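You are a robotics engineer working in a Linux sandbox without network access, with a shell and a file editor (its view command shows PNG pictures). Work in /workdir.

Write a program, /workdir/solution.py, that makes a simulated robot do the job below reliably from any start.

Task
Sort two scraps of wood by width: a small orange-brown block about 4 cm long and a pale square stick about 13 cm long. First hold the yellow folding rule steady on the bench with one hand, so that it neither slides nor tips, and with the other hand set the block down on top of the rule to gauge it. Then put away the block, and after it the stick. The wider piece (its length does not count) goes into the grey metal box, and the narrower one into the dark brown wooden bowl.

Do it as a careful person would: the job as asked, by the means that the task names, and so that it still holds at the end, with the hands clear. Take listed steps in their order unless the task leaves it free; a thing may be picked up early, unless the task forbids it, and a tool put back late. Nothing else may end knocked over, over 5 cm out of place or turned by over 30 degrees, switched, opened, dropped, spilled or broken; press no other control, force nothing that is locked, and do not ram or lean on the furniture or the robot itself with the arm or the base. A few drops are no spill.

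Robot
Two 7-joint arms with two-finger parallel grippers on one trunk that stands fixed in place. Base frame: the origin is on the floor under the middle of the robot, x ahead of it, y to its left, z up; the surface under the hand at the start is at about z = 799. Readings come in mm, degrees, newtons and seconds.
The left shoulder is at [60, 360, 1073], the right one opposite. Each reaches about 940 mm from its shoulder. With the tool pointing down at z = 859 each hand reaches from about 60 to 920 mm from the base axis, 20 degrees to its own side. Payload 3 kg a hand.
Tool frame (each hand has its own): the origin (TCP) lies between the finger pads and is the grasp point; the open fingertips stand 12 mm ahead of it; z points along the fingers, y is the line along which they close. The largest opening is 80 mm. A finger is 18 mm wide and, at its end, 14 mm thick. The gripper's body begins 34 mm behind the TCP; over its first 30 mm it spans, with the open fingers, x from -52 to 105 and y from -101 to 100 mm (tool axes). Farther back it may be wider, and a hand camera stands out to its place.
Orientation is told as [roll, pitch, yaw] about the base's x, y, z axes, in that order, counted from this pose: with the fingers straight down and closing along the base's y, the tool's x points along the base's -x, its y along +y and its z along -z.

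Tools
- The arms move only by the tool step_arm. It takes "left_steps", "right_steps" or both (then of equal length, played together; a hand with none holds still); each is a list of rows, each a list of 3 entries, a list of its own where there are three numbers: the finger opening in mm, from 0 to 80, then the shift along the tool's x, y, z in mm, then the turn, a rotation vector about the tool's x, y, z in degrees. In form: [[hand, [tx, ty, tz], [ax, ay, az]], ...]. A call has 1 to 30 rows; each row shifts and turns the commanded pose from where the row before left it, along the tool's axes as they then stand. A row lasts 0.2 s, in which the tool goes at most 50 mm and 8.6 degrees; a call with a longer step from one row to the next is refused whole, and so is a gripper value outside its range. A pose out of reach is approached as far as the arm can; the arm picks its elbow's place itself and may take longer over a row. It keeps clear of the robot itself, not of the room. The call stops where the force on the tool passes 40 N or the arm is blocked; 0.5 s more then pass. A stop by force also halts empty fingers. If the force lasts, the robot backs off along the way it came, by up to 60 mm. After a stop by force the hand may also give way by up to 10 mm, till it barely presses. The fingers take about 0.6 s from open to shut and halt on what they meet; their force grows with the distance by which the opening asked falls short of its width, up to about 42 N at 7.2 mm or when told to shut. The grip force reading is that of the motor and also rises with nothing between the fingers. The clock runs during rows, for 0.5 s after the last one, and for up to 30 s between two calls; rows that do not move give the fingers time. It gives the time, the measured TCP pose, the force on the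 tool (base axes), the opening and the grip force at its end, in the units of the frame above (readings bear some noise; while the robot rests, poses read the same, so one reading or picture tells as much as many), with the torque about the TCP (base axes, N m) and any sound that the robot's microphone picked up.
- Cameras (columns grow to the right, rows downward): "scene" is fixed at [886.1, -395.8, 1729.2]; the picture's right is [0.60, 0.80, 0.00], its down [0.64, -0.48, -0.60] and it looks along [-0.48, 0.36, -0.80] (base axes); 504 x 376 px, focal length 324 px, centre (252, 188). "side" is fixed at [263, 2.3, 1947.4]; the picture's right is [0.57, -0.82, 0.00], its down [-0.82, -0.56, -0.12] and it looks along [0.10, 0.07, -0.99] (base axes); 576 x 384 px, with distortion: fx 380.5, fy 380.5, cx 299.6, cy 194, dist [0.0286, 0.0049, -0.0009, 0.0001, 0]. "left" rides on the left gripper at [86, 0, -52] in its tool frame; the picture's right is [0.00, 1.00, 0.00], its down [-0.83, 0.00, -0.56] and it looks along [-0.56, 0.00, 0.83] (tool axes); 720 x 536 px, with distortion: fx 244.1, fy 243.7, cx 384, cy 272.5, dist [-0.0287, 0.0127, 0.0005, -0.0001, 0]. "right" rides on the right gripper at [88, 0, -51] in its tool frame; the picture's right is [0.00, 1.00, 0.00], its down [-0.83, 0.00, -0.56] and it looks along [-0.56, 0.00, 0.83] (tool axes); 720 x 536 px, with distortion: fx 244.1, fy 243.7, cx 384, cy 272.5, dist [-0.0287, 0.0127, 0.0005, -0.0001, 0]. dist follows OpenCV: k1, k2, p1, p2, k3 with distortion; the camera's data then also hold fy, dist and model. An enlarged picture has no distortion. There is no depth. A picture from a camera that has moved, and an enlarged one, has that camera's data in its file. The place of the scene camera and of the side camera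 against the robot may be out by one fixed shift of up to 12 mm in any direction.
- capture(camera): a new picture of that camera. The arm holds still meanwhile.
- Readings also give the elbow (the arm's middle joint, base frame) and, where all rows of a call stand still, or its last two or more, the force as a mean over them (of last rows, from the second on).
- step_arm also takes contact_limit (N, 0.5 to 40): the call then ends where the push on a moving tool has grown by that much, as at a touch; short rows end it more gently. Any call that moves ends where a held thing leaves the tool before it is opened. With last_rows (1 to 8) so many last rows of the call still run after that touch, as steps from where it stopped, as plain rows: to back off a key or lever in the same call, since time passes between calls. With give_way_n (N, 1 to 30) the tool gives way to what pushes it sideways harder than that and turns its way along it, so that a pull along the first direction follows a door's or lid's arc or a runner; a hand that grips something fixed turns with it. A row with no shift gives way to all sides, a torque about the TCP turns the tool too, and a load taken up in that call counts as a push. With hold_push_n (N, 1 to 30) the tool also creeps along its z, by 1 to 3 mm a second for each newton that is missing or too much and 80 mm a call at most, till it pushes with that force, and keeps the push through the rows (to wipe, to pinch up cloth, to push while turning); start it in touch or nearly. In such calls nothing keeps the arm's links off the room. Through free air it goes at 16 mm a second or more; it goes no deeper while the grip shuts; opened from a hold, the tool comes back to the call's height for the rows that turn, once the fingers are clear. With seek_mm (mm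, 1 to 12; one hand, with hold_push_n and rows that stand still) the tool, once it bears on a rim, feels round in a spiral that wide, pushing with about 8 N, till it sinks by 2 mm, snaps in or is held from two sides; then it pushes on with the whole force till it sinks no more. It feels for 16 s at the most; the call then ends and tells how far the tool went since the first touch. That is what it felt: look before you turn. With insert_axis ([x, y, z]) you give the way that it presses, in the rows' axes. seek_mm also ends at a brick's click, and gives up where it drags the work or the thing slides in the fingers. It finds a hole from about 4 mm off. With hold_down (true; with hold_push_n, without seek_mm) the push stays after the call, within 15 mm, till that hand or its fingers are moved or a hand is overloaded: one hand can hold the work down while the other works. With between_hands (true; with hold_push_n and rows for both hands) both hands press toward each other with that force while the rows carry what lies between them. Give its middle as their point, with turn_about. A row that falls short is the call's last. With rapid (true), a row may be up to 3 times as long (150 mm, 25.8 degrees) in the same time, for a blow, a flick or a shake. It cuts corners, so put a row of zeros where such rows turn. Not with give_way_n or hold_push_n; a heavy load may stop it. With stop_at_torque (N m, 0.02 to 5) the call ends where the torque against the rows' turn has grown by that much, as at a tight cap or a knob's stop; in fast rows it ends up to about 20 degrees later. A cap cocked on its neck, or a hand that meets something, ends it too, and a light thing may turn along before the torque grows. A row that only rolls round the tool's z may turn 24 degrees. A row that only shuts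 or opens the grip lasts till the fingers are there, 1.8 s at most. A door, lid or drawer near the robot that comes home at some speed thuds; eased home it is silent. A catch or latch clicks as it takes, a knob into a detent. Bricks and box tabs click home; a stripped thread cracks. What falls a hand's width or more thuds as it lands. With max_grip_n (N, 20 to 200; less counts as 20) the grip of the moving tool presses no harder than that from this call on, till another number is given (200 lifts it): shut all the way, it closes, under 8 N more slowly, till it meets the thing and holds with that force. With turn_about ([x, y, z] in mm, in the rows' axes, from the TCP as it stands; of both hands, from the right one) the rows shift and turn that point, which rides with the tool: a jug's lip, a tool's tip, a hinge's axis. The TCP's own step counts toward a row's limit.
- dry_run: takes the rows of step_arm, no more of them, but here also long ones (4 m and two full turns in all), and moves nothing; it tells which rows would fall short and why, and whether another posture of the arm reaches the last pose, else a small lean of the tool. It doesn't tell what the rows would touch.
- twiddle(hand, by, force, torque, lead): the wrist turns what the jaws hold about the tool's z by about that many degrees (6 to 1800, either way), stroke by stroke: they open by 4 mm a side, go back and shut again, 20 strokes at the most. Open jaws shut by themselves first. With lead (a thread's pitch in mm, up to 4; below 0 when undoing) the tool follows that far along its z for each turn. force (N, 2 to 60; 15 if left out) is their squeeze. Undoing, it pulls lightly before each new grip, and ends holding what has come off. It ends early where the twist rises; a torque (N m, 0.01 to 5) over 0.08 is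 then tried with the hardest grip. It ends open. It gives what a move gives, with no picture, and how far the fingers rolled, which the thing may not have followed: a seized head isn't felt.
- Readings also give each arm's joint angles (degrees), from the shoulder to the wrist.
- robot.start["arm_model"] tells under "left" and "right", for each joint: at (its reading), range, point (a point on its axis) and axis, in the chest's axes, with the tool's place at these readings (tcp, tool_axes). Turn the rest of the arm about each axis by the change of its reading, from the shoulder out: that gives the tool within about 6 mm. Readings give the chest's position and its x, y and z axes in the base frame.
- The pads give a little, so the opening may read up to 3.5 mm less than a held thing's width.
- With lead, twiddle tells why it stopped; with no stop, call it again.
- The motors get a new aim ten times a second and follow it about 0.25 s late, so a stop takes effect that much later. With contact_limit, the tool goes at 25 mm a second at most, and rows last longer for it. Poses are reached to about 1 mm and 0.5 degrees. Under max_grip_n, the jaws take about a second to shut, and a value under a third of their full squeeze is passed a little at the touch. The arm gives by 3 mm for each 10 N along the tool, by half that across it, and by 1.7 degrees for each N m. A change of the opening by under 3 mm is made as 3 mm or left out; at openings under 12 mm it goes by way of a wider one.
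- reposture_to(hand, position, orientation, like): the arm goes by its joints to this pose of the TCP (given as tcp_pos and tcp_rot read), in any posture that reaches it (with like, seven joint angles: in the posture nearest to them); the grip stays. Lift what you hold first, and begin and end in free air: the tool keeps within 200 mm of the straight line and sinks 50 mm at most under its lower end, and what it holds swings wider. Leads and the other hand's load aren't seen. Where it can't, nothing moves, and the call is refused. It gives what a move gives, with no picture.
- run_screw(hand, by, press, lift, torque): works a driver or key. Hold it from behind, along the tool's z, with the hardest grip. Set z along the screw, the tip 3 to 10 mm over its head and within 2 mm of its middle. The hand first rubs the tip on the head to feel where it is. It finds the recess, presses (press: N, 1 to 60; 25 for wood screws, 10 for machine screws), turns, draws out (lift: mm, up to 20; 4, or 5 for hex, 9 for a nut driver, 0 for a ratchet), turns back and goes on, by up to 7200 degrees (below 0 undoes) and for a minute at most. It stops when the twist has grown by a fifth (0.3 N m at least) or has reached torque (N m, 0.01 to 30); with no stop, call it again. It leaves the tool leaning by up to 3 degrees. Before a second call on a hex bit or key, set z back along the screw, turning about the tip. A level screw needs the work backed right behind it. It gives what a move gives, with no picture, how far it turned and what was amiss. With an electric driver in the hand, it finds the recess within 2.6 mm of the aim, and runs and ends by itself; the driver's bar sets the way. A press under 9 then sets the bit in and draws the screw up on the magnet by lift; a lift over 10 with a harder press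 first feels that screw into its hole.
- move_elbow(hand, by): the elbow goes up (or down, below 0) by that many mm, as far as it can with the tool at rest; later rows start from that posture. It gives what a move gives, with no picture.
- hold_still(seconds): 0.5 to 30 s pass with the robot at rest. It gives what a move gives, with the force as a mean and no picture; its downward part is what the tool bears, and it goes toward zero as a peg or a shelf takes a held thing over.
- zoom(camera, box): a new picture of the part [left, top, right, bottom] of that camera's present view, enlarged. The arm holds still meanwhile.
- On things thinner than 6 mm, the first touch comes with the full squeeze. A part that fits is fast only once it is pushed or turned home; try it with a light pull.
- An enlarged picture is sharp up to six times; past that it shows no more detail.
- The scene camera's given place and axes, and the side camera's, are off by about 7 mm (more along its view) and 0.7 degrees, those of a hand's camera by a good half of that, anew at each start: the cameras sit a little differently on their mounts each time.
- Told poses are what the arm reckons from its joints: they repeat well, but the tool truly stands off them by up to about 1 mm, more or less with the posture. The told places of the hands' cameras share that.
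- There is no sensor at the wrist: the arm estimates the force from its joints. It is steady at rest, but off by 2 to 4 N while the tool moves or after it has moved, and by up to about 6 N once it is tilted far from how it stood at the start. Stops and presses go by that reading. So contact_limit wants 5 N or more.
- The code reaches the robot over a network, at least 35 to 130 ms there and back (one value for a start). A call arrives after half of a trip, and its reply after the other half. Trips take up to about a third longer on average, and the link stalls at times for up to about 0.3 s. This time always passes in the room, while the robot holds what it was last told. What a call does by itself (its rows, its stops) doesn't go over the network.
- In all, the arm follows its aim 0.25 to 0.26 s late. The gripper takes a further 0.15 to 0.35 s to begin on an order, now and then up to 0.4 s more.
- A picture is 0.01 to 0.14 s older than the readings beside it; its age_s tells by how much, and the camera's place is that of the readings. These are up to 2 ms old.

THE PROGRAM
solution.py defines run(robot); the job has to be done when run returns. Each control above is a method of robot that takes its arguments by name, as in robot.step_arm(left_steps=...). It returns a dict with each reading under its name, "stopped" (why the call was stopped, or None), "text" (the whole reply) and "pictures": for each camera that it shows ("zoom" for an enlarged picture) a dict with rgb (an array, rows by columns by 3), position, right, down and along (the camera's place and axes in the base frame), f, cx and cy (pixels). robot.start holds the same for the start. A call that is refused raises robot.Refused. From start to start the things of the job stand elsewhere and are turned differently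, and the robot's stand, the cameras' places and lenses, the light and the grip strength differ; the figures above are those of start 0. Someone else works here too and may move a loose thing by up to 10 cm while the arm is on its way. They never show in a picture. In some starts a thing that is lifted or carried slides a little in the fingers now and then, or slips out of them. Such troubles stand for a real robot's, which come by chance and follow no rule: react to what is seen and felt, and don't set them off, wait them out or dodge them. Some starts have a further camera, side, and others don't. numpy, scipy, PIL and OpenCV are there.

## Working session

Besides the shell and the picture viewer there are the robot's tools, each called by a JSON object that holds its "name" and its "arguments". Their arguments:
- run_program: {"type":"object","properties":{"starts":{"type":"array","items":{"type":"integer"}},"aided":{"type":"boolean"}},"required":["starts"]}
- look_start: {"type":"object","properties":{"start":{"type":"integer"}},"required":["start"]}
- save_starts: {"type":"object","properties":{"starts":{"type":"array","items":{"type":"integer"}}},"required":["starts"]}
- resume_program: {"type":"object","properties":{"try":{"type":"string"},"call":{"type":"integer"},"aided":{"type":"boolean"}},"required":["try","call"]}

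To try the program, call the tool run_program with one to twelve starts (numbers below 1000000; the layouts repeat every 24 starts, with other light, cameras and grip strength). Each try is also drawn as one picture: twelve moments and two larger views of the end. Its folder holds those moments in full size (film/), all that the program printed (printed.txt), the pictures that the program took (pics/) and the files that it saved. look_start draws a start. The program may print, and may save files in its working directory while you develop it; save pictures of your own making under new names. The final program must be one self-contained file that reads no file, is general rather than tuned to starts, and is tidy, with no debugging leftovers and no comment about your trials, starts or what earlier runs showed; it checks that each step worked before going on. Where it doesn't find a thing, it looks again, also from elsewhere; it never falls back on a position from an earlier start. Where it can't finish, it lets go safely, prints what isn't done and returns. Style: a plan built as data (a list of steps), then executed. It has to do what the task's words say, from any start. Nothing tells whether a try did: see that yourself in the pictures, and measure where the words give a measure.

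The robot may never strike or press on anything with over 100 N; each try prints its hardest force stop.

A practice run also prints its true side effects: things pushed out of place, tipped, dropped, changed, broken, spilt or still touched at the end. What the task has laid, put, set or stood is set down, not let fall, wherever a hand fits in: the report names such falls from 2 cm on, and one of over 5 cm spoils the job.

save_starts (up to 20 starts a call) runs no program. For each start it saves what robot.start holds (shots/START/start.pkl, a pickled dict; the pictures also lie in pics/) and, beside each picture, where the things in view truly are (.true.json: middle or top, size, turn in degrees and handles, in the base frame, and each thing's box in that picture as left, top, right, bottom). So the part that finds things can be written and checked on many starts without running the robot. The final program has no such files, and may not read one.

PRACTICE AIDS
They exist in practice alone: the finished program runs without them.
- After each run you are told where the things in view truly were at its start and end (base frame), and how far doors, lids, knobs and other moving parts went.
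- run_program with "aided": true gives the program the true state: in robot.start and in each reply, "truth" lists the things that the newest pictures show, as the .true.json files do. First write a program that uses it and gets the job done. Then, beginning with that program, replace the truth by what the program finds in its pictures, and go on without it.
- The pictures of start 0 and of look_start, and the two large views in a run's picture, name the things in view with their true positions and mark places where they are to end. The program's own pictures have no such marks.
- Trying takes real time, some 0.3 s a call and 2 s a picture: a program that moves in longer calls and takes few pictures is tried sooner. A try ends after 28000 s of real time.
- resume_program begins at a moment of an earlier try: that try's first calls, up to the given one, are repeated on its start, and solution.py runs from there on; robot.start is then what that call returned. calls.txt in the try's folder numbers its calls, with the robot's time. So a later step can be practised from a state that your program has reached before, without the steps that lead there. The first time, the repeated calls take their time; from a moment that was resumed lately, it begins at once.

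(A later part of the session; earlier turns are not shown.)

```bash
cd /workdir && cat src/c_view.py src/d_find.py
```

```text
# --------------------------------------------------------------------------
# Pictures and calibration
# --------------------------------------------------------------------------

# A finger as its camera sees it, in tool axes with y counted from its inner face: the
# outline of its dark pad, and its two parts as levels of z with their spans in y.
PAD_OUTLINE = np.array([[8.7, 0.0, 9.3], [8.7, 9.3, 9.3], [8.7, 9.3, -5.5],
                        [8.7, 8.1, -5.6], [-8.4, 8.1, -5.6], [-8.4, 0.0, -5.6]])
FINGER_PARTS = (((12, 0, 15), (-6, 0, 15)), ((-6, 9, 18), (-24, 9, 27), (-36, 2, 27)))


def sample(image, pixels):
    """The image's values at an array (rows by columns by 2) of pixel places."""
    return cv2.remap(image, np.clip(pixels, -9, 9999).astype(np.float32), None,
                     cv2.INTER_LINEAR, borderMode=cv2.BORDER_REPLICATE)


def plane_grid(area, z, step):
    """Points of a level plane as an array; rows go along x and columns along y."""
    xs, ys = (np.arange(low, high, step) for low, high in area)
    return lattice(xs, ys, [z]).reshape(len(xs), len(ys), 3)


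def fill_hull(mask, pixels, value):
    hull = cv2.convexHull(np.clip(pixels, -2000, 3000).round().astype(np.int32))
    cv2.fillConvexPoly(mask, hull, value)


def peak_shift(before, peak, after):
    """Where the parabola through three neighbouring values has its top."""
    return np.clip((after - before) / np.maximum(4 * peak - 2 * before - 2 * after, 1e-9), -0.5, 0.5)


class View:
    """A picture from a hand's camera, with that hand's pose and opening.

    Its tones are lightness, redness and yellowness, as logarithms against the bench top.
    """

    def __init__(self, picture, pose, opening, bench_tone=None):
        self.picture, self.pose, self.opening = picture, pose, opening
        self.focal = np.array([picture["f"], picture.get("fy", picture["f"])])
        self.centre = np.array([picture["cx"], picture["cy"]]) - 0.5
        self.lens = np.array(picture.get("dist", np.zeros(5)), float)
        self.remount(np.zeros(6))
        red, green, blue = cv2.split(np.log(
            cv2.GaussianBlur(picture["rgb"].astype(np.float32), (0, 0), 0.8) + 6))
        self.tones = cv2.merge([(red + green) / 2, red - green, green - blue])
        self.clear = self._clear_of_hand()
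        self.bench_tone = self._bench_tone(bench_tone)
        self.tones -= self.bench_tone

    def remount(self, mount):
        """Corrects the camera's place by a shift and a turn in its own axes."""
        told = np.array([self.picture[key] for key in ("right", "down", "along")], float)
        self.position = np.array(self.picture["position"], float) + mount[:3] @ told
        self.axes = Rotation.from_rotvec(mount[3:], degrees=True).as_matrix() @ told

    def _clear_of_hand(self):
        clear = np.pad(np.ones(np.array(self.tones.shape[:2]) - 4, np.float32), 2)
        clear[int(0.87 * len(clear)):] = 0
        for side, part in itertools.product((-1, 1), FINGER_PARTS):
            corners = [[x, side * (self.opening / 2 + y), z] for z, *ys in part for y in ys for x in (-11, 11)]
            fill_hull(clear, self.project(from_tool(self.pose, corners)), 0)
        return clear

    def _bench_tone(self, expected):
        tones, seen = self.on_plane(((330, 700), (-500, 500)), BENCH_GUESS, 8.0)
        if expected is not None:
            seen &= (np.abs(tones - expected) < [0.5, 0.05, 0.05]).all(axis=2)
            if seen.sum() < 50:
                return expected
        return np.median(tones[seen], axis=0)

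    def project(self, points):
        local = (points - self.position) @ self.axes.T
        depth = np.maximum(local[..., 2], 0.4 * np.linalg.norm(local[..., :2], axis=-1) + 1e-6)
        x, y = local[..., 0] / depth, local[..., 1] / depth
        k1, k2, p1, p2, k3 = self.lens
        r2 = x * x + y * y
        gain = 1 + r2 * (k1 + r2 * (k2 + r2 * k3))
        bent = np.stack([x * gain + 2 * p1 * x * y + p2 * (r2 + 2 * x * x),
                         y * gain + 2 * p2 * x * y + p1 * (r2 + 2 * y * y)], -1)
        return bent * self.focal + self.centre

    def cast(self, pixels, z):
        """The points of a level plane that are seen at these pixels."""
        straight = cv2.undistortPoints(((pixels - self.centre) / self.focal)[:, None], np.eye(3), self.lens)
        rays = np.column_stack([straight[:, 0], np.ones(len(pixels))]) @ self.axes
        return self.position + rays * (z - self.position[2]) / rays[:, 2:]

    def sees(self, pixels):
        return sample(self.clear, pixels) > 0.99

    def shows_bench(self, points):
        """For each point, whether the bare bench is seen through it."""
        pixels = self.project(points)[None]
        return (self.sees(pixels) & (np.abs(sample(self.tones, pixels)) < [0.7, 0.07, 0.09]).all(axis=2))[0]

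    def on_plane(self, area, z, step):
        """The picture as if it lay in a level plane: tones, and where they are known."""
        pixels = self.project(plane_grid(area, z, step))
        return sample(self.tones, pixels), self.sees(pixels)


def pad_outline(view, side):
    return from_tool(view.pose, (PAD_OUTLINE + [0, view.opening / 2, 0]) * [1, side, 1])


def find_pad(views, side):
    """The pixel at which all these views show the middle of a finger's dark pad."""
    outline = pad_outline(views[0], side)
    corners = views[0].project(outline)
    points, normals = [], []
    for a, b in zip(corners, corners[1:]):
        inner = list(np.linspace(a, b, int(np.linalg.norm(b - a) / 2))[1:-1])
        points += inner
        normals += [side * np.array([b[1] - a[1], a[0] - b[0]]) / np.linalg.norm(b - a)] * len(inner)
    points, normals = np.array(points), 1.2 * np.array(normals)
    light = np.mean([np.exp(0.5 * view.tones[..., 0]) for view in views], axis=0)
    best = np.zeros(2)
    for reach, step in ((30, 1.0), (1.5, 0.1)):
        steps = np.arange(-reach, reach + step, step)
        shifts = best + lattice(steps, steps)
        moved = shifts[:, None] + points
        rise = sample(light, moved + normals) - sample(light, moved - normals)
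        best = shifts[np.argmax(np.tanh(rise / 0.25).sum(axis=1))]
    return views[0].project(outline.mean(axis=0)) + best


def match_grain(first, second, bench, reach):
    """Pixels at which two views show the same patches of the bench top."""
    step, half = 1.5, 14
    middle = (first.pose[:2] + second.pose[:2]) / 2
    area = ((middle[0] - 200, middle[0] + 300), (middle[1] - 350, middle[1] + 350))
    grid = plane_grid(area, bench, step)
    grains, bare = [], True
    for view in (first, second):
        tones, seen = view.on_plane(area, bench, step)
        light = tones[..., 0]
        grain = cv2.GaussianBlur(light, (0, 0), 1.0) - cv2.GaussianBlur(light, (0, 0), 3.5)
        grains.append(np.tanh(grain / 0.03))
        bare = bare & seen & (np.abs(cv2.blur(tones, (3, 3))[..., 1:]).max(axis=2) < 0.1)
    bare = ndimage.minimum_filter(bare, 2 * half + 7)
    wide = half + reach
    pairs = []
    for i, j in lattice(*(np.arange(wide, n - wide, half) for n in bare.shape)):
        if bare[i, j]:
            fit = cv2.matchTemplate(grains[1][i - wide:i + wide + 1, j - wide:j + wide + 1],
                                    grains[0][i - half:i + half + 1, j - half:j + half + 1], cv2.TM_CCOEFF_NORMED)
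            a, b = np.unravel_index(fit.argmax(), fit.shape)
            if fit[a, b] > 0.55 and 0 < min(a, b) and max(a, b) < 2 * reach:
                shift = np.array([a + peak_shift(*fit[a - 1:a + 2, b]), b + peak_shift(*fit[a, b - 1:b + 2]), reach])
                pairs.append([grid[i, j], grid[i, j] + step * (shift - reach)])
    pairs = np.array(pairs).reshape(-1, 2, 3)
    return first.project(pairs[:, 0]), second.project(pairs[:, 1])


def calibrate(views):
    """How a hand's camera sits on its mount, and how high the bench is.

    The camera has to see the finger pads where they are, and the grain of the
    bench at the same place from every pose.
    """
    def remount(unknowns):
        for view in views:
            view.remount(unknowns[:6])

    def misfit(unknowns):
        remount(unknowns)
        bench = BENCH_GUESS + unknowns[6]
        terms = [unknowns / [5, 5, 5, 0.5, 0.5, 0.5, 100]]
        for side, pixel in pads.items():
            terms += [2 * (view.project(pad_outline(view, side).mean(axis=0)) - pixel) for view in views]
        for a, b, in_a, in_b in matches:
            apart = (a.cast(in_a, bench) - b.cast(in_b, bench))[:, :2].ravel()
            terms.append(apart / np.sqrt(1 + (apart / scale) ** 2))
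        return np.concatenate(terms)

    unknowns = np.zeros(7)
    for reach, scale in ((0, 20.0), (24, 3.0), (4, 1.0)):
        pads = {side: find_pad(views, side) for side in (-1, 1)}
        matches = [(a, b, *match_grain(a, b, BENCH_GUESS + unknowns[6], reach))
                   for a, b in itertools.combinations(views, 2) if reach]
        matches = [match for match in matches if len(match[2])]
        unknowns = least_squares(misfit, unknowns).x
        remount(unknowns)
    return unknowns[:6], BENCH_GUESS + unknowns[6], sum(len(match[2]) for match in matches)


# --------------------------------------------------------------------------
# Finding things
# --------------------------------------------------------------------------

# A thing's tones, their spread, how much each counts at its edges, and its faintest edge.
Look = namedtuple("Look", "tone spread edge_weights faintest")
LOOKS = {
    "rule": Look((-0.2, -0.03, 0.58), (1.0, 0.10, 0.28), (0.1, 0.5, 1.0), 0.05),
    "block": Look((-0.3, 0.34, 0.25), (0.9, 0.12, 0.16), (0.2, 1.5, 0.3), 0.035),
    "stick": Look((0.03, 0.02, 0.075), (0.35, 0.05, 0.06), (1.0, 0.5, 1.5), 0.035),
    "box": Look((-0.3, -0.16, -0.22), (1.6, 0.09, 0.13), (0.3, 1.0, 1.0), 0.04),
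    "bowl": Look((-1.1, 0.18, 0.06), (0.55, 0.12, 0.14), (0.4, 1.0, 0.0), 0.06),
}


def likeness(name, tones):
    """From 0 to 1, how well tones match the colour of a thing."""
    apart = (tones - np.float32(LOOKS[name].tone)) / np.float32(LOOKS[name].spread)
    return 1 / (1 + (apart ** 2).sum(axis=-1) ** 2)


def coloured_spots(view, name, region):
    """The spots, 2 mm apart and well within the top of a region, that are seen in a thing's colour."""
    area = square(region.xy, np.hypot(*region.size[:2]) / 2)
    tones, seen = view.on_plane(area, region.top, 2.0)
    spots = plane_grid(area, 0, 2.0)[seen & (likeness(name, tones) > 0.5), :2]
    return spots[region.covers(spots, -9.0)]


def corners_of(thing):
    """Points whose hull is the thing."""
    if thing.name == "bowl":
        rings = lattice([0.5, 0.425, 0.225], np.arange(0, 360, 7.5))
        levels = np.repeat([0.98, 0.45, 0.0], len(rings) // 3)
        unit = np.column_stack([rings[:, :1] * heading(rings[:, 1]).T, levels])
    else:
        unit = lattice([-0.5, 0.5], [-0.5, 0.5], [0, 1])
    local = unit * thing.size
    return np.column_stack([thing.xy + local[:, :2] @ thing.axes, thing.foot + local[:, 2]])


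def visible_edges(view, thing):
    """Pairs of corner numbers: the edges by which a thing stands out in a view."""
    if thing.name in ("rule", "bowl"):
        hull = cv2.convexHull(view.project(corners_of(thing)).astype(np.float32), returnPoints=False)[:, 0]
        return np.column_stack([hull, np.roll(hull, -1)])
    eye = thing.axes @ (view.position[:2] - thing.xy) / thing.size[:2]
    eye = np.append(eye * (thing.name != "box"), 1)
    signs = lattice([-1, 1], [-1, 1], [-1, 1])
    return np.array([(a, b) for a, b in itertools.combinations(range(8), 2)
                     if (signs[a] == signs[b]).sum() == 2 and ((signs[a] + signs[b]) * eye > 1.3).any()])


class Outline:
    """The visible edges of a thing, cut into short pieces."""

    def __init__(self, view, thing):
        corners = corners_of(thing)
        edges = visible_edges(view, thing)
        lengths = np.linalg.norm(np.diff(view.project(corners)[edges], axis=1)[:, 0], axis=1)
        counts = np.clip(lengths // 9, 1, 14).astype(int)
        self.ends = np.repeat(edges, counts, axis=0)
        self.shares = np.concatenate([(np.arange(n) + 0.5) / n for n in counts])
        self.weights = np.repeat(np.sqrt(np.minimum(lengths, 130)) / counts, counts)
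        self.pixels = view.project(self.points(thing))
        self.tangents = view.project(self.points(thing, 0.35 / np.repeat(counts, counts))) - self.pixels
        normals = self.tangents[:, ::-1] * [1, -1]
        outward = np.sign((normals * (self.pixels - view.project(corners.mean(axis=0)))).sum(axis=1))
        self.normals = normals * (outward / np.maximum(np.linalg.norm(normals, axis=1), 1e-6))[:, None]

    def points(self, thing, slide=0.0):
        first, last = corners_of(thing)[self.ends.T]
        return first + (self.shares + slide)[:, None] * (last - first)


def top_template(name, size, yaw, step):
    """Weights for edge direction and colour that answer to the top face of a thing."""
    half = int((np.hypot(*size[:2]) / 2 + 16) / step)
    steps = step * np.arange(-half, half + 1)
    offsets = lattice(steps, steps).reshape(len(steps), -1, 2)
    if name == "bowl":
        outside = np.linalg.norm(offsets, axis=2) - size[0] / 2
        edge = np.maximum(0, 1 - np.abs(outside) / step)
        edge, facing = edge / edge.sum(), np.arctan2(offsets[..., 1], offsets[..., 0])
    else:
        beyond = np.abs(offsets @ np.array([heading(yaw), heading(yaw + 90)]).T) - np.array(size[:2]) / 2
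        outside = beyond.max(axis=2)
        ends, flanks = (np.maximum(0, 1 - np.abs(beyond[..., k]) / step) * (beyond[..., 1 - k] < 0) for k in (0, 1))
        edge, facing = 0.3 * ends / ends.sum() - 0.7 * flanks / flanks.sum(), np.radians(yaw)
    within, around = outside < 0, (outside > 5) & (outside < 16)
    colour = within / within.sum() - 0.7 * around / around.sum()
    return np.dstack([edge * np.cos(2 * facing), edge * np.sin(2 * facing), colour]).astype(np.float32)


def propose(view, name, size, foot, area, count=3):
    """The places in an area where the picture looks most like the thing."""
    step = 4.0 if name in VESSELS else 2.5
    margin = np.hypot(*size[:2]) / 2 + 20
    tones, seen = view.on_plane(area, foot + size[2], step)
    spots = plane_grid(area, 0, step)[ndimage.binary_erosion(seen & (likeness(name, tones) > 0.5))][:, :2]
    if len(spots) * step ** 2 < 0.05 * size[0] * size[1]:
        return []
    area = np.column_stack([spots.min(axis=0) - 20 - margin, spots.max(axis=0) + 20 + margin])
    tones, seen = view.on_plane(area, foot + size[2], step)
    weighted = cv2.GaussianBlur(tones, (0, 0), 0.7) * np.float32(LOOKS[name].edge_weights)
    dx, dy = np.gradient(weighted, axis=(0, 1))
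    xx, yy, xy = (dx * dx).sum(axis=2), (dy * dy).sum(axis=2), (dx * dy).sum(axis=2)
    strength = xx + yy + 0.025 ** 2
    evidence = np.dstack([(xx - yy) / strength, 2 * xy / strength, likeness(name, tones)]) * seen[..., None]
    yaws = [0.0] if name == "bowl" else np.arange(0, 180, np.degrees(3.5 * step / size[0]))
    scores = np.array([cv2.matchTemplate(evidence.astype(np.float32), top_template(name, size, yaw, step), cv2.TM_CCORR)
                       for yaw in yaws])
    best = scores.max(axis=0)
    corner = area[:, 0] + step * (len(evidence) - len(best)) / 2
    peaks = np.argwhere((best == ndimage.maximum_filter(best, 11)) & (best > 0.35))
    peaks = sorted(peaks, key=lambda at: -best[tuple(at)])[:count]
    return [Thing(name, corner + step * at, yaws[scores[:, at[0], at[1]].argmax()], size, foot) for at in peaks]


def align(view, thing):
    """Shifts a proposal by its whole outline, as a side can pass for the top face."""
    away = thing.axes @ (thing.xy - view.position[:2]) * thing.size[2] / (view.position[2] - thing.top)
    shifts = lattice(*(np.arange(min(d, 0) - 6, max(d, 0) + 7, 1.5) for d in np.clip(away, -45, 45))) @ thing.axes
    outline = Outline(view, thing)
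    pixels = view.project(outline.points(thing) + np.pad(shifts, ((0, 0), (0, 1)))[:, None])
    within, around = (sample(view.tones, pixels + k * outline.normals) for k in (-2, 2))
    contrast = np.tanh(np.linalg.norm((within - around) * LOOKS[thing.name].edge_weights, axis=2) / 0.2)
    contrast += likeness(thing.name, within) / 2 - likeness(thing.name, around) / 2
    best = np.argmax((contrast * view.sees(pixels)) @ outline.weights)
    return replace(thing, xy=thing.xy + shifts[best])


def nearest_edges(view, name, outline, span):
    """For each piece of an outline: the picture's edge beside it, whether it is in view, and whether there is one."""
    across = np.arange(-span - 1.5, span + 1.75, 0.5)
    lines = outline.pixels[:, None] + across[:, None] * outline.normals[:, None]
    profile = np.mean([sample(view.tones, lines + k * outline.tangents[:, None]) for k in np.linspace(-1, 1, 7)], axis=0)
    slope = np.linalg.norm((profile[:, 4:] - profile[:, :-4]) * LOOKS[name].edge_weights, axis=2)
    across = across[3:-3]
    crest = (slope[:, 1:-1] >= slope[:, :-2]) & (slope[:, 1:-1] >= slope[:, 2:])
    best = np.argmax(crest * np.sqrt(slope[:, 1:-1]) * np.exp(-(across / span) ** 2), axis=1)
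    rows = np.arange(len(best))
    offset = across[best] + 0.5 * peak_shift(*(slope[rows, best + k] for k in range(3)))
    seen = view.sees(lines).all(axis=1)
    return outline.pixels + offset[:, None] * outline.normals, seen, seen & crest[rows, best] & (slope[rows, best + 1] > LOOKS[name].faintest)


def fit_edges(view, thing):
    """Moves and sizes a thing until its edges lie on those of the picture.

    Gives the thing, the share of its outline that is in view, and the share of
    that which the picture bears out.
    """
    usual = np.array(thing.size[:2])

    def varied(change):
        return replace(thing, xy=thing.xy + change[:2], yaw=thing.yaw + change[2],
                       size=tuple(np.add(thing.size, [*change[3:], 0])))

    def misfit(change):
        candidate = varied(change)
        apart = ((view.project(outline.points(candidate)) - found) * outline.normals).sum(axis=1) / tolerance
        return np.concatenate([(apart / np.sqrt(1 + apart ** 2))[usable], change[:3] / 30, (candidate.size[:2] - usual) / 6])

    for reach in (7.0, 4.0, 2.5):
        outline = Outline(view, thing)
        scale = view.focal[0] / np.linalg.norm(view.position - [*thing.xy, thing.top])
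        tolerance = 0.7 + reach * scale * (0.3 if thing.size[1] > 80 else 0.2)
        found, seen, usable = nearest_edges(view, thing.name, outline, np.ceil(reach * scale + 1.5))
        if usable.sum() < 5:
            return thing, 0.0, 0.0
        fit = least_squares(misfit, np.zeros(5), xtol=1e-3, ftol=1e-3)
        thing = varied(fit.x)
    in_view = outline.weights[seen].sum()
    return thing, in_view / outline.weights.sum(), outline.weights[usable] @ (np.abs(fit.fun[:-5]) < 0.83) / in_view


def colour_match(view, thing):
    """How much the top of a thing has its colour, and how much the bench next to it has."""
    spots = lattice(np.linspace(-0.42, 0.42, 12), np.linspace(-0.3, 0.3, 5)) * thing.size[:2]
    top = view.project(np.column_stack([thing.xy + spots @ thing.axes, np.full(len(spots), thing.top)]))
    grown = replace(thing, size=np.add(thing.size, [16, 16, 4]))
    hull = cv2.convexHull(view.project(corners_of(grown)).astype(np.float32))[:, 0]
    ring = np.vstack([np.linspace(a, b, 6) for a, b in zip(hull, np.roll(hull, 1, axis=0))])
    return [(likeness(thing.name, sample(view.tones, pixels)) * view.sees(pixels)).sum() / max(view.sees(pixels).sum(), 1)
            for pixels in (top[None], ring[None])]


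Sighting = namedtuple("Sighting", "thing width seen quality distance")


def sight(view, guess):
    """A guess fitted to a view. The quality is above 1 for a sure match and below 0.8 for none."""
    fitted, seen, support = fit_edges(view, guess)
    within, around = colour_match(view, fitted)
    oddness = (np.abs(np.subtract(fitted.size, guess.size)) / (20 + np.array(guess.size) / 2)).sum()
    return Sighting(replace(fitted, size=guess.size), fitted.size[1], seen,
                    support + (within - around) / 2 - oddness,
                    np.linalg.norm(view.position - [*fitted.xy, fitted.top]))


def evidence(sighting):
    """What a sighting says for a place, or against it; far and partial ones say less."""
    nearness = np.clip((650 - sighting.distance) / 250, 0, 1)
    return max(sighting.quality - 0.85, -0.15) * sighting.seen ** 2 * nearness


def search(views, name, shapes, area):
    """The sightings of a thing at the place that these views bear out best.

    The shapes are the ways it may lie, each a size and the height of its foot.
    """
    proposals = [sight(view, align(view, guess)) for view in views for size, foot in shapes
                 for guess in propose(view, name, size, foot, area)]
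    best = []
    for proposal in sorted(proposals, key=evidence, reverse=True)[:4]:
        sightings = [sight(view, proposal.thing) for view in views]
        if sum(map(evidence, sightings)) > max(sum(map(evidence, best)), 0.14):
            best = sightings
    return [sighting for sighting in best if evidence(sighting) > 0]
```

```bash
cd /workdir && cat src/e_eyes.py
```

```text
class Eyes:
    """Takes pictures and keeps track of where the things are."""

    def __init__(self, robot, arms):
        self.robot, self.arms = robot, arms
        self.bench = BENCH_GUESS
        self.mounts = {hand: np.zeros(6) for hand in HANDS}
        self.views = {hand: [] for hand in HANDS}
        self.things = {}
        self.widths = {}

    def look(self, hand):
        picture = self.robot.capture(camera=hand)["pictures"][hand]
        earlier, pose, load = self.views[hand], self.arms.pose(hand), self.arms.loads[hand]
        view = View(picture, pose, self.arms.width(hand), earlier[0].bench_tone if earlier else None)
        view.remount(self.mounts[hand])
        if load:
            fill_hull(view.clear, view.project(from_tool(pose, load.corners(margin=3.0))), 0)
        earlier.append(view)
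        return view

    def calibrate(self):
        """Fits both cameras and the bench to the views so far; tells whether they agree."""
        heights, counts = [], []
        for hand in HANDS:
            self.mounts[hand], height, count = calibrate(self.views[hand])
            heights.append(height)
            counts.append(count + 1)
        self.bench = np.average(heights, weights=np.minimum(counts, 200))
        return min(counts) > 40 and np.ptp(heights) < 4

    def shapes(self, name):
        """The ways a thing may lie: the block on any face, and a piece also on what it was last over."""
        length, width, height = SIZES[name]
        sizes, feet = [SIZES[name]], [self.bench]
        if name == "block":
            sizes += [(length, height, width), (width, height, length)]
        if name in PIECES and len(self.things) == len(SIZES):
            feet += [self.bench + rest_height(name, support) for support in ("rule", *VESSELS)
                     if self.things[support].covers(self.things[name].xy)]
        return list(itertools.product(sizes, feet))

    def find(self, name, views, area):
        """Searches an area for a thing; tells whether it is there."""
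        sightings = search(views, name, self.shapes(name), area)
        if sightings:
            self.things[name] = max(sightings, key=lambda s: evidence(s) / s.distance).thing
            self.widths.setdefault(name, np.median([sighting.width for sighting in sightings]))
        return bool(sightings)

    def confirm(self, name, view, within=10.0):
        """Tells whether a view shows a thing where it is thought to be, and refines that place."""
        thing = self.things[name]
        sighting = sight(view, thing)
        there = sighting.seen > 0.45 and sighting.quality > 0.75 and distance(sighting.thing.xy, thing.xy) < within
        if there:
            self.things[name] = sighting.thing
        return there

    def follow(self, name, view):
        """Tells whether a view shows a thing at its last place or within a shove of it."""
        thing = self.things[name]
        stayed = sight(view, thing)
        moved = search([view], name, self.shapes(name), square(thing.xy, SHOVE + 30))
        if moved and evidence(moved[0]) > evidence(stayed) + 0.06:
            self.things[name] = moved[0].thing
            return True
        return evidence(stayed) > 0.04 and self.confirm(name, view)

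    def intrudes(self, vessel, target, view):
        """Whether a view shows a vessel's colour where, after a shove, it would bar the way to a target."""
        spots = coloured_spots(view, vessel.name, replace(vessel, xy=view.pose[:2], size=(250, 250, vessel.size[2])))
        strays = vessel.covers(spots, SHOVE) & ~vessel.covers(spots, 25.0)
        return vessel.top > target.top + 10 and strays.sum() > 300

    def review(self, view, name):
        """Follows a thing and its neighbours in a view.

        Gives those that need another look: the thing if it is not seen, and any
        vessel that seems to be in the way without being made out.
        """
        target = self.things[name]
        carried = [load.name for load in self.arms.loads.values() if load]
        near = [thing for thing in self.things.values() if thing.name not in carried and thing.covers(target.xy, 3 * SHOVE)]
        unseen = [thing for thing in near if not self.follow(thing.name, view)]
        return [thing.name for thing in unseen
                if thing is target or (thing.name in VESSELS and self.intrudes(thing, target, view))]

    def lies_in(self, piece, vessel, view):
        """Whether a view shows a vessel, and enough of a piece's colour within its rim."""
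        enough = 0.04 * np.prod(SIZES[piece][:2])
        return self.follow(vessel, view) and len(coloured_spots(view, piece, self.things[vessel])) > enough

    def clutter(self, xy):
        """Points round xy, apart from the known things, through which no view sees the bench."""
        points = plane_grid(square(xy, 150.0), 0, 5.0).reshape(-1, 3)
        for thing in self.things.values():
            points = points[~thing.covers(points[:, :2], 12.0)]
        layers = []
        for height in range(12, 80, 6):
            points = np.column_stack([points[:, :2], np.full(len(points), self.bench + height)])
            for view in itertools.chain(*self.views.values()):
                points = points[~view.shows_bench(points)] if len(points) else points
            layers.append(points)
        return np.vstack(layers)
```

```bash
cd /workdir && sed -n 1,420p src/f_job.py
```

```text
# --------------------------------------------------------------------------
# Choosing poses
# --------------------------------------------------------------------------

Grasp = namedtuple("Grasp", "cost pose across opening")
Stance = namedtuple("Stance", "cost hold place wait")


def lookout(hand, spot, bench):
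    x, y, height, yaw = spot
    return hand_pose(hand, (x, SIDE[hand] * y), bench + height, SIDE[hand] * yaw)


def carrying_pose(hand, load, xy, foot, yaw):
    """The pose that has the middle of a load over xy and its foot at that height."""
    pose = hand_pose(hand, xy, foot + load.below, yaw)
    return shifted(pose, *(xy - from_tool(pose, load.middle)[:2]))


def standby(hand, place):
    """Where a hand waits with its load: swung aside about its shoulder from a place on the rule."""
    shoulder = SHOULDER[hand][:2]
    reach = np.clip(distance(place[:2], shoulder), 400, 620)
    swing = SIDE[hand] * np.degrees(150 / reach)
    xy = shoulder + reach * heading(arm_bearing(hand, place[:2]) + swing)
    return hand_pose(hand, xy, place[2] + CARRY_HEIGHT - SIZES["rule"][2], place[5] + swing)


class Room:
    """What stands round a thing, for judging how well a hand fits in there."""

    def __init__(self, eyes, name, blocked, carried=None):
        self.bench, self.blocked = eyes.bench, blocked
        self.others = [thing for thing in eyes.things.values() if thing.name not in (name, carried)]
        self.clutter = KDTree(eyes.clutter(eyes.things[name].xy))

    def cost(self, hand, pose, opening):
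        strain = wrist_strain(hand, pose)
        if strain > 1:
            return np.inf
        points = from_tool(pose, hand_points(opening))
        gap = min([points[:, 2].min() - self.bench] + [thing.gap_to(points).min() for thing in self.others])
        crowded = np.isfinite(self.clutter.query(points, distance_upper_bound=6.0)[0]).sum()
        tried = sum(np.exp(-(((pose - other) / [25, 25, 4, 7, 7, 45]) ** 2).sum()) for other in self.blocked)
        tightness = 3 * max(0, 5 - gap) + 20 * max(0, 3 - gap) + 2 * np.sqrt(crowded)
        return tightness + 40 * tried + 6 * strain ** 2 + 0.2 * max(0, 20 - reach_to_spare(hand, pose))

    def hides(self, pose):
        """Whether something stands between the camera and the grasp point as a hand comes down to a pose."""
        return any(thing.gap_to(from_tool(pose, SIGHT_LINE)).min() < 0 for thing in self.others)


def grasps(hand, piece, room, yaw_now):
    """The better ways to take a piece from above, the best first.

    Where room is short, the hand takes it off its middle, less deep, leaning or barely open.
    """
    length, width, height = piece.size
    deepest = min(GRIP_DEPTH, height - 5)

    def awkwardness(way):
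        turn, slide, depth, roll, slack = way
        return 4 * bool(turn % 180) + 50 * abs(slide) + 2.5 * (deepest - depth) + 1.5 * abs(roll) + FINGER_ROOM - slack

    turns = range(0, 360, 90 if length + 2 * FINGER_ROOM < FULL_OPENING else 180)
    ways = itertools.product(turns, np.linspace(-0.36, 0.36, 7), np.linspace(deepest, 9, 4),
                             range(-21, 22, 7), (FINGER_ROOM, 3.5))
    found, bound = [], WORST_COST
    for way in sorted(ways, key=awkwardness):
        if awkwardness(way) > bound:
            break
        turn, slide, depth, roll, slack = way
        across, along = (length, width) if turn % 180 else (width, length)
        yaw = piece.yaw + turn
        pose = hand_pose(hand, piece.xy + slide * along * heading(yaw), piece.top - depth + TIP_AHEAD, yaw, roll=roll)
        cost = awkwardness(way) + room.cost(hand, pose, across + 2 * slack) + 0.02 * abs(pose[5] - yaw_now)
        cost += room.hides(pose) * 1000 / length
        found.append(Grasp(cost, pose, across, across + 2 * slack))
        bound = min(bound, cost + 15)
    return sorted((grasp for grasp in found if grasp.cost < bound), key=lambda grasp: grasp.cost)


def stances(holder, rule, load, room, yaw_now):
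    """Pairs of poses, one holding an end of the rule and one with the load on its other end, the best first."""
    placer, opening = OTHER[holder], rule.size[1] + 2 * FINGER_ROOM
    found = []
    for yaw in (rule.yaw, rule.yaw + 180):
        holds, places = [], []
        for flip, lean, depth, inset in itertools.product((0, 180), (0, 15, 30), (22, 14), (22, 45)):
            xy = rule.xy + (rule.size[0] / 2 - inset) * heading(yaw)
            pose = hand_pose(holder, xy, rule.top - depth + TIP_AHEAD, yaw + flip, -lean if flip else lean)
            cost = room.cost(holder, pose, opening) + 0.02 * abs(pose[5] - yaw_now)
            holds.append((cost + 0.15 * lean + 0.5 * (22 - depth), pose))
        for turn, inset in itertools.product((0, 90, 180, 270), (38, 60, 85, 110)):
            xy = rule.xy - (rule.size[0] / 2 - inset) * heading(yaw)
            pose = carrying_pose(placer, load, xy, rule.top, yaw + turn)
            places.append((room.cost(placer, pose, load.size[1] + 2 * FINGER_ROOM) + (5 if turn % 180 else 0), pose))
        for (hold_cost, hold), (place_cost, place) in itertools.product(holds, places):
            arm_gap = cdist(arm_line(holder, hold), arm_line(placer, place)).min()
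            hand_gap = cdist(*(from_tool(pose, hand_points(opening))[:, :2] for pose in (hold, place))).min()
            cost = hold_cost + place_cost + 0.3 * max(0, 200 - arm_gap) + 0.3 * max(0, 60 - hand_gap)
            if hand_gap > 15 and cost < WORST_COST:
                found.append(Stance(cost, hold, place, standby(placer, place)))
    return sorted(found, key=lambda stance: stance.cost)


# --------------------------------------------------------------------------
# The steps of the job
# --------------------------------------------------------------------------

class Job:
    """The actions that a plan is made of. Each checks its effect and raises StepFailed without it."""

    def __init__(self, robot):
        self.arms = Arms(robot)
        self.eyes = Eyes(robot, self.arms)
        self.things = self.eyes.things
        self.blocked = []
        self.stance = None
        self.put_away = set()

    def route(self, hand, start, goal):
        """Up, across above everything on the bench, and down."""
        load = self.arms.loads[hand]
        level = max(self.eyes.bench + (CARRY_HEIGHT + load.below if load else TRAVEL_HEIGHT), min(start[2], goal[2]))
        if distance(start[:2], goal[:2]) < 15 and np.abs(start - goal)[3:].max() < 16:
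            return [goal]
        return [at_height(start, max(level, start[2])), at_height(goal, max(level, goal[2])), goal]

    def legs(self, hand, *goals):
        starts = [self.arms.pose(hand), *goals]
        return [(hand, pose) for start, goal in zip(starts, goals) for pose in self.route(hand, start, goal)]

    def travel(self, hand, goal):
        if not self.arms.can_follow(self.legs(hand, goal)):
            raise StepFailed(f"the {hand} arm has no free way")
        self.arms.move({hand: self.route(hand, self.arms.pose(hand), goal)})

    def park(self, hand):
        pose, load = lookout(hand, LOOKOUTS[0][-1], self.eyes.bench), self.arms.loads[hand]
        if load:
            pose = at_height(pose, self.eyes.bench + CARRY_HEIGHT + load.below)
        else:
            self.arms.opening[hand] = FULL_OPENING
        self.travel(hand, pose)

    def survey(self):
        """Looks over the bench until the cameras are calibrated and every thing is found."""
        views = []
        for spots in LOOKOUTS:
            for spot in spots:
                self.arms.move({hand: [lookout(hand, spot, self.eyes.bench)] for hand in HANDS})
                views += [self.eyes.look(hand) for hand in HANDS]
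            missing = [] if self.eyes.calibrate() else ["bench top"]
            missing += [name for name in SIZES if not self.eyes.find(name, views, WORK_AREA)]
            if not missing:
                return
        raise StepFailed(f"could not make out the {' or the '.join(missing)}")

    def overviews(self, hand, name):
        """Yields views of a thing's last place, from above it and then from round it."""
        last = self.things[name].xy
        for offset in OVERVIEW_OFFSETS:
            xy = np.clip(last + offset, *OVERVIEW_LIMITS)
            pose = hand_pose(hand, xy, self.eyes.bench + OVERVIEW_HEIGHT, arm_bearing(hand, xy))
            if self.arms.can_follow(self.legs(hand, pose)):
                self.travel(hand, pose)
                yield self.eyes.look(hand)

    def locate(self, hand, name):
        views = []
        for view in self.overviews(hand, name):
            views.append(view)
            if name not in self.eyes.review(view, name) or self.eyes.find(name, views, WORK_AREA):
                return
        raise StepFailed(f"could not find the {name}")

    def close_in(self, hand, name, aim):
        """Goes to the pose that aim gives, until a look at the thing from there bears it out."""
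        pose, located = aim(), set()
        for _ in range(6):
            self.travel(hand, pose)
            for doubtful in self.eyes.review(self.eyes.look(hand), name):
                if doubtful == name or doubtful not in located:
                    self.locate(hand, doubtful)
                    located.add(doubtful)
            pose = aim()
            if len(self.route(hand, self.arms.pose(hand), pose)) == 1:
                self.arms.settle(hand, pose)
                return pose
        raise StepFailed(f"the {name} does not stay in one place")

    def take_hold(self, hand, name, grasp):
        """Lowers the open fingers round a thing, looking once more on the way, and shuts them."""
        arms, thing, pose = self.arms, self.things[name], grasp.pose
        arms.grip(hand, grasp.opening)
        run_in = thing.top + TIP_AHEAD + 14 - pose[2]
        if not arms.feel(hand, drawn_back(pose, run_in), stride=5.0, limit=8.0):
            if not self.eyes.confirm(name, self.eyes.look(hand), within=5.0):
                raise StepFailed(f"the {name} is no longer under the hand")
            pose = shifted(pose, *(self.things[name].xy - thing.xy))
            arms.settle(hand, drawn_back(pose, run_in))
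            if not arms.feel(hand, pose, stride=3.0):
                arms.settle(hand, pose)
        if arms.pose(hand)[2] - TIP_AHEAD > thing.top - 7:
            self.blocked.append(pose)
            raise StepFailed(f"something is in the hand's way to the {name}")
        if abs(arms.grip(hand, 0) - grasp.across) > 6:
            arms.grip(hand, grasp.opening)
            raise StepFailed(f"the fingers missed the {name}")

    def pick_up(self, hand, name):
        arms = self.arms
        if arms.loads[hand]:
            return

        def aim():
            nonlocal grasp
            room = Room(self.eyes, name, self.blocked)
            for grasp in grasps(hand, self.things[name], room, arms.pose(hand)[5])[:40]:
                hover = drawn_back(grasp.pose, HOVER)
                if arms.can_follow(self.legs(hand, hover, grasp.pose)):
                    return hover
            raise StepFailed(f"the {hand} hand cannot get at the {name}")

        grasp = None
        if distance(arms.pose(hand)[:2], self.things[name].xy) > 15:
            self.locate(hand, name)
        self.close_in(hand, name, aim)
        self.take_hold(hand, name, grasp)
        arms.loads[hand] = Load.of(self.things[name], arms.pose(hand))
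        arms.move({hand: [drawn_back(grasp.pose, 20)]}, stride=10.0)

    def fetch(self, hand, name, vessel):
        """Picks up a piece to put it away; it may stay only where it has slipped into its vessel out of grasp."""
        try:
            self.pick_up(hand, name)
        except StepFailed:
            if not self.things[vessel].covers(self.things[name].xy, 40.0):
                raise
            self.let_go(hand)
            self.check_put_in(hand, name, vessel)

    def choose_stance(self, holder):
        """The best stance at the rule that both arms can get into."""
        arms, placer = self.arms, OTHER[holder]
        load = arms.loads[placer]
        room = Room(self.eyes, "rule", self.blocked, load.name)
        for stance in stances(holder, self.things["rule"], load, room, arms.pose(holder)[5])[:60]:
            _, hold, place, wait = stance
            nearer = shifted(place, *(12 * (hold - place)[:2] / distance(hold[:2], place[:2])))
            legs = self.legs(placer, wait) + self.legs(holder, drawn_back(hold, HOVER), hold)
            legs += [(placer, pose) for pose in [*self.route(placer, wait, nearer), drawn_back(nearer, HOVER)]]
            if arms.can_follow(legs):
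                return stance
        raise StepFailed("there is no room for both hands at the rule")

    def hold_rule(self, holder):
        """Grips one end of the rule and presses it to the bench, leaving the other end for the other hand."""
        arms, placer = self.arms, OTHER[holder]

        def aim():
            self.stance = self.choose_stance(holder)
            if np.abs(arms.pose(placer) - self.stance.wait).max() > 30:
                self.travel(placer, self.stance.wait)
            return drawn_back(self.stance.hold, HOVER)

        self.close_in(holder, "rule", aim)
        width = self.things["rule"].size[1]
        self.take_hold(holder, "rule", Grasp(self.stance.cost, self.stance.hold, width, width + 2 * FINGER_ROOM))
        arms.hold_down(holder, HOLDING_PUSH)
        self.check_rule_held(holder)

    def check_rule_held(self, holder):
        if abs(self.arms.width(holder) - SIZES["rule"][1]) > 5 or distance(self.arms.pose(holder)[:2], self.stance.hold[:2]) > 10:
            raise StepFailed("the rule is not held")

    def set_on_rule(self, hand, name):
        """Sets the piece down on the held rule, lets go, and sees that it rests there."""
        arms, load, place = self.arms, self.arms.loads[hand], self.stance.place
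        self.travel(hand, shifted(place, dz=28))
        self.eyes.confirm("rule", self.eyes.look(hand), within=6.0)
        rule = self.things["rule"]
        spot = rule.xy + rule.axes[0] * (rule.axes[0] @ (from_tool(place, load.middle)[:2] - rule.xy))
        place = carrying_pose(hand, load, spot, rule.top, place[5])
        arms.settle(hand, shifted(place, dz=28))
        if not arms.lower(hand, place, early=4.0, late=7.0) or arms.pose(hand)[2] > place[2] + 18:
            raise StepFailed(f"the {name} did not come to rest on the rule")
        self.check_rule_held(OTHER[hand])
        self.let_go(hand)
        arms.rest(1.5)
        self.things[name] = replace(self.things[name], foot=rule.top)
        if not self.eyes.confirm(name, self.eyes.look(hand), within=6.0):
            raise StepFailed(f"the {name} did not stay on the rule")
        self.check_rule_held(OTHER[hand])

    def let_go(self, hand):
        """Opens the fingers a little and draws the hand back along them."""
        arms, load = self.arms, self.arms.loads[hand]
        if load:
            self.things[load.name] = load.placed(arms.pose(hand))
        arms.loads[hand] = None
        if arms.opening[hand] == 0:
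            arms.grip(hand, arms.width(hand) + 2 * FINGER_ROOM)
        if arms.pose(hand)[2] < self.eyes.bench + TRAVEL_HEIGHT:
            arms.move({hand: [drawn_back(arms.pose(hand), HOVER)]}, stride=25.0)

    def withdraw(self, hand):
        self.let_go(hand)
        self.park(hand)

    def release_rule(self, holder):
        """Takes the other hand aside, so that the holding one can leave the way it came."""
        if self.arms.opening[holder] == 0:
            self.travel(OTHER[holder], self.stance.wait)
        self.withdraw(holder)

    def put_in(self, hand, name, vessel):
        """Sets the piece down in the middle of a vessel and sees that it lies there."""
        arms, load = self.arms, self.arms.loads[hand]
        if name in self.put_away:
            return

        def aim():
            goal, yaw_now = self.things[vessel], arms.pose(hand)[5]
            yaws = goal.yaw + np.arange(0, 360, 15 if vessel == "bowl" else 90)
            poses = [carrying_pose(hand, load, goal.xy, self.eyes.bench + CARRY_HEIGHT, yaw) for yaw in yaws]
            for pose in sorted(poses, key=lambda pose: wrist_strain(hand, pose) ** 2 + abs(pose[5] - yaw_now) / 300):
                if arms.can_follow(self.legs(hand, pose, shifted(pose, dz=-CARRY_HEIGHT))):
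                    return pose
            raise StepFailed(f"the {hand} hand cannot get at the {vessel}")

        hover = self.close_in(hand, vessel, aim)
        if not self.eyes.confirm(vessel, self.eyes.look(hand)):
            raise StepFailed(f"the {vessel} is no longer under the hand")
        rest = at_height(hover, self.eyes.bench + rest_height(name, vessel) + load.below)
        on_rim = self.things[vessel].top - BODY_BEHIND
        rest[2] = max(rest[2], on_rim)
        if not arms.lower(hand, rest, early=8.0, late=rest[2] - on_rim + 5) or arms.pose(hand)[2] > rest[2] + 20:
            raise StepFailed(f"the {name} did not come to rest in the {vessel}")
        self.let_go(hand)
        self.check_put_in(hand, name, vessel)

    def check_put_in(self, hand, name, vessel):
        if not any(self.eyes.lies_in(name, vessel, view) for view in self.overviews(hand, vessel)):
            raise StepFailed(f"the {name} is not in the {vessel}")
        self.put_away.add(name)

    def set_back(self, hand):
        """Sets a piece down where it was taken from."""
        origin = self.arms.loads[hand].origin
        self.travel(hand, shifted(origin, dz=HOVER))
        self.arms.lower(hand, origin, early=10.0, late=45.0)
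        self.withdraw(hand)

    def clear_hands(self, with_load):
        """Brings both hands clear, in whichever order works; with_load is the action for one that holds a piece."""
        arms = self.arms
        arms.rest(1.0)
        waiting = sorted(HANDS, key=lambda hand: arms.loads[hand] is None)
        for hand in 2 * waiting:
            with contextlib.suppress(StepFailed):
                if hand in waiting:
                    (with_load if arms.has_load(hand) else self.withdraw)(hand)
                    waiting.remove(hand)

    def recover(self):
        self.clear_hands(self.park)

    def give_up(self):
        self.clear_hands(self.set_back)


# --------------------------------------------------------------------------
# The plan
# --------------------------------------------------------------------------

# After a setback the plan is taken up again so many steps back.
Step = namedtuple("Step", "aim action arguments back", defaults=((), 0))

OPENING = [Step("find the rule, the two pieces, the box and the bowl", Job.survey)]


def sorting_plan(things, widths):
    """The steps of the job for the things as they were found."""
    narrower, wider = sorted(PIECES, key=widths.get)
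    vessel = {wider: "box", narrower: "bowl"}
    hand = {piece: min(HANDS, key=lambda hand: max(distance(things[name].xy, SHOULDER[hand][:2])
                                                   for name in (piece, vessel[piece])))
            for piece in vessel}
    placer, holder, carrier = hand["block"], OTHER[hand["block"]], hand["stick"]
    return [
        Step("pick up the block", Job.pick_up, (placer, "block")),
        Step("hold the rule steady", Job.hold_rule, (holder,), back=1),
        Step("set the block down on the rule", Job.set_on_rule, (placer, "block"), back=2),
        Step("take the block up again", Job.fetch, (placer, "block", vessel["block"])),
        Step("let go of the rule", Job.release_rule, (holder,), back=1),
        Step(f"put the block into the {vessel['block']}", Job.put_in, (placer, "block", vessel["block"]), back=2),
        Step("bring that hand clear", Job.park, (placer,)),
        Step("pick up the stick", Job.fetch, (carrier, "stick", vessel["stick"])),
        Step(f"put the stick into the {vessel['stick']}", Job.put_in, (carrier, "stick", vessel["stick"]), back=1),
        Step("bring the hands clear", Job.park, (carrier,)),
    ]


def execute(plan, job, patience):
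    """Works through a plan, putting up with so many setbacks; gives the steps that are left undone."""
    position = setbacks = 0
    while position < len(plan):
        step = plan[position]
        try:
            step.action(job, *step.arguments)
            position += 1
        except StepFailed as trouble:
            print(f"Could not {step.aim}: {trouble}.")
            position -= step.back
            setbacks += 1
            job.recover()
            if setbacks > patience:
                break
```

```bash
cd /workdir && sed -n '421,$p' src/f_job.py
```

```text
    return plan[position:]


def run(robot):
    job = Job(robot)
    if execute(OPENING, job, patience=2):
        undone = ["gauge the block on the rule", "put the block away", "put the stick away"]
    else:
        plan = sorting_plan(job.things, job.eyes.widths)
        undone = [step.aim for step in execute(plan, job, patience=8)]
    if undone:
        job.give_up()
        print(f"Not done: {'; '.join(undone)}.")
    else:
        print("Done: the block was gauged on the rule and both pieces are put away.")
```

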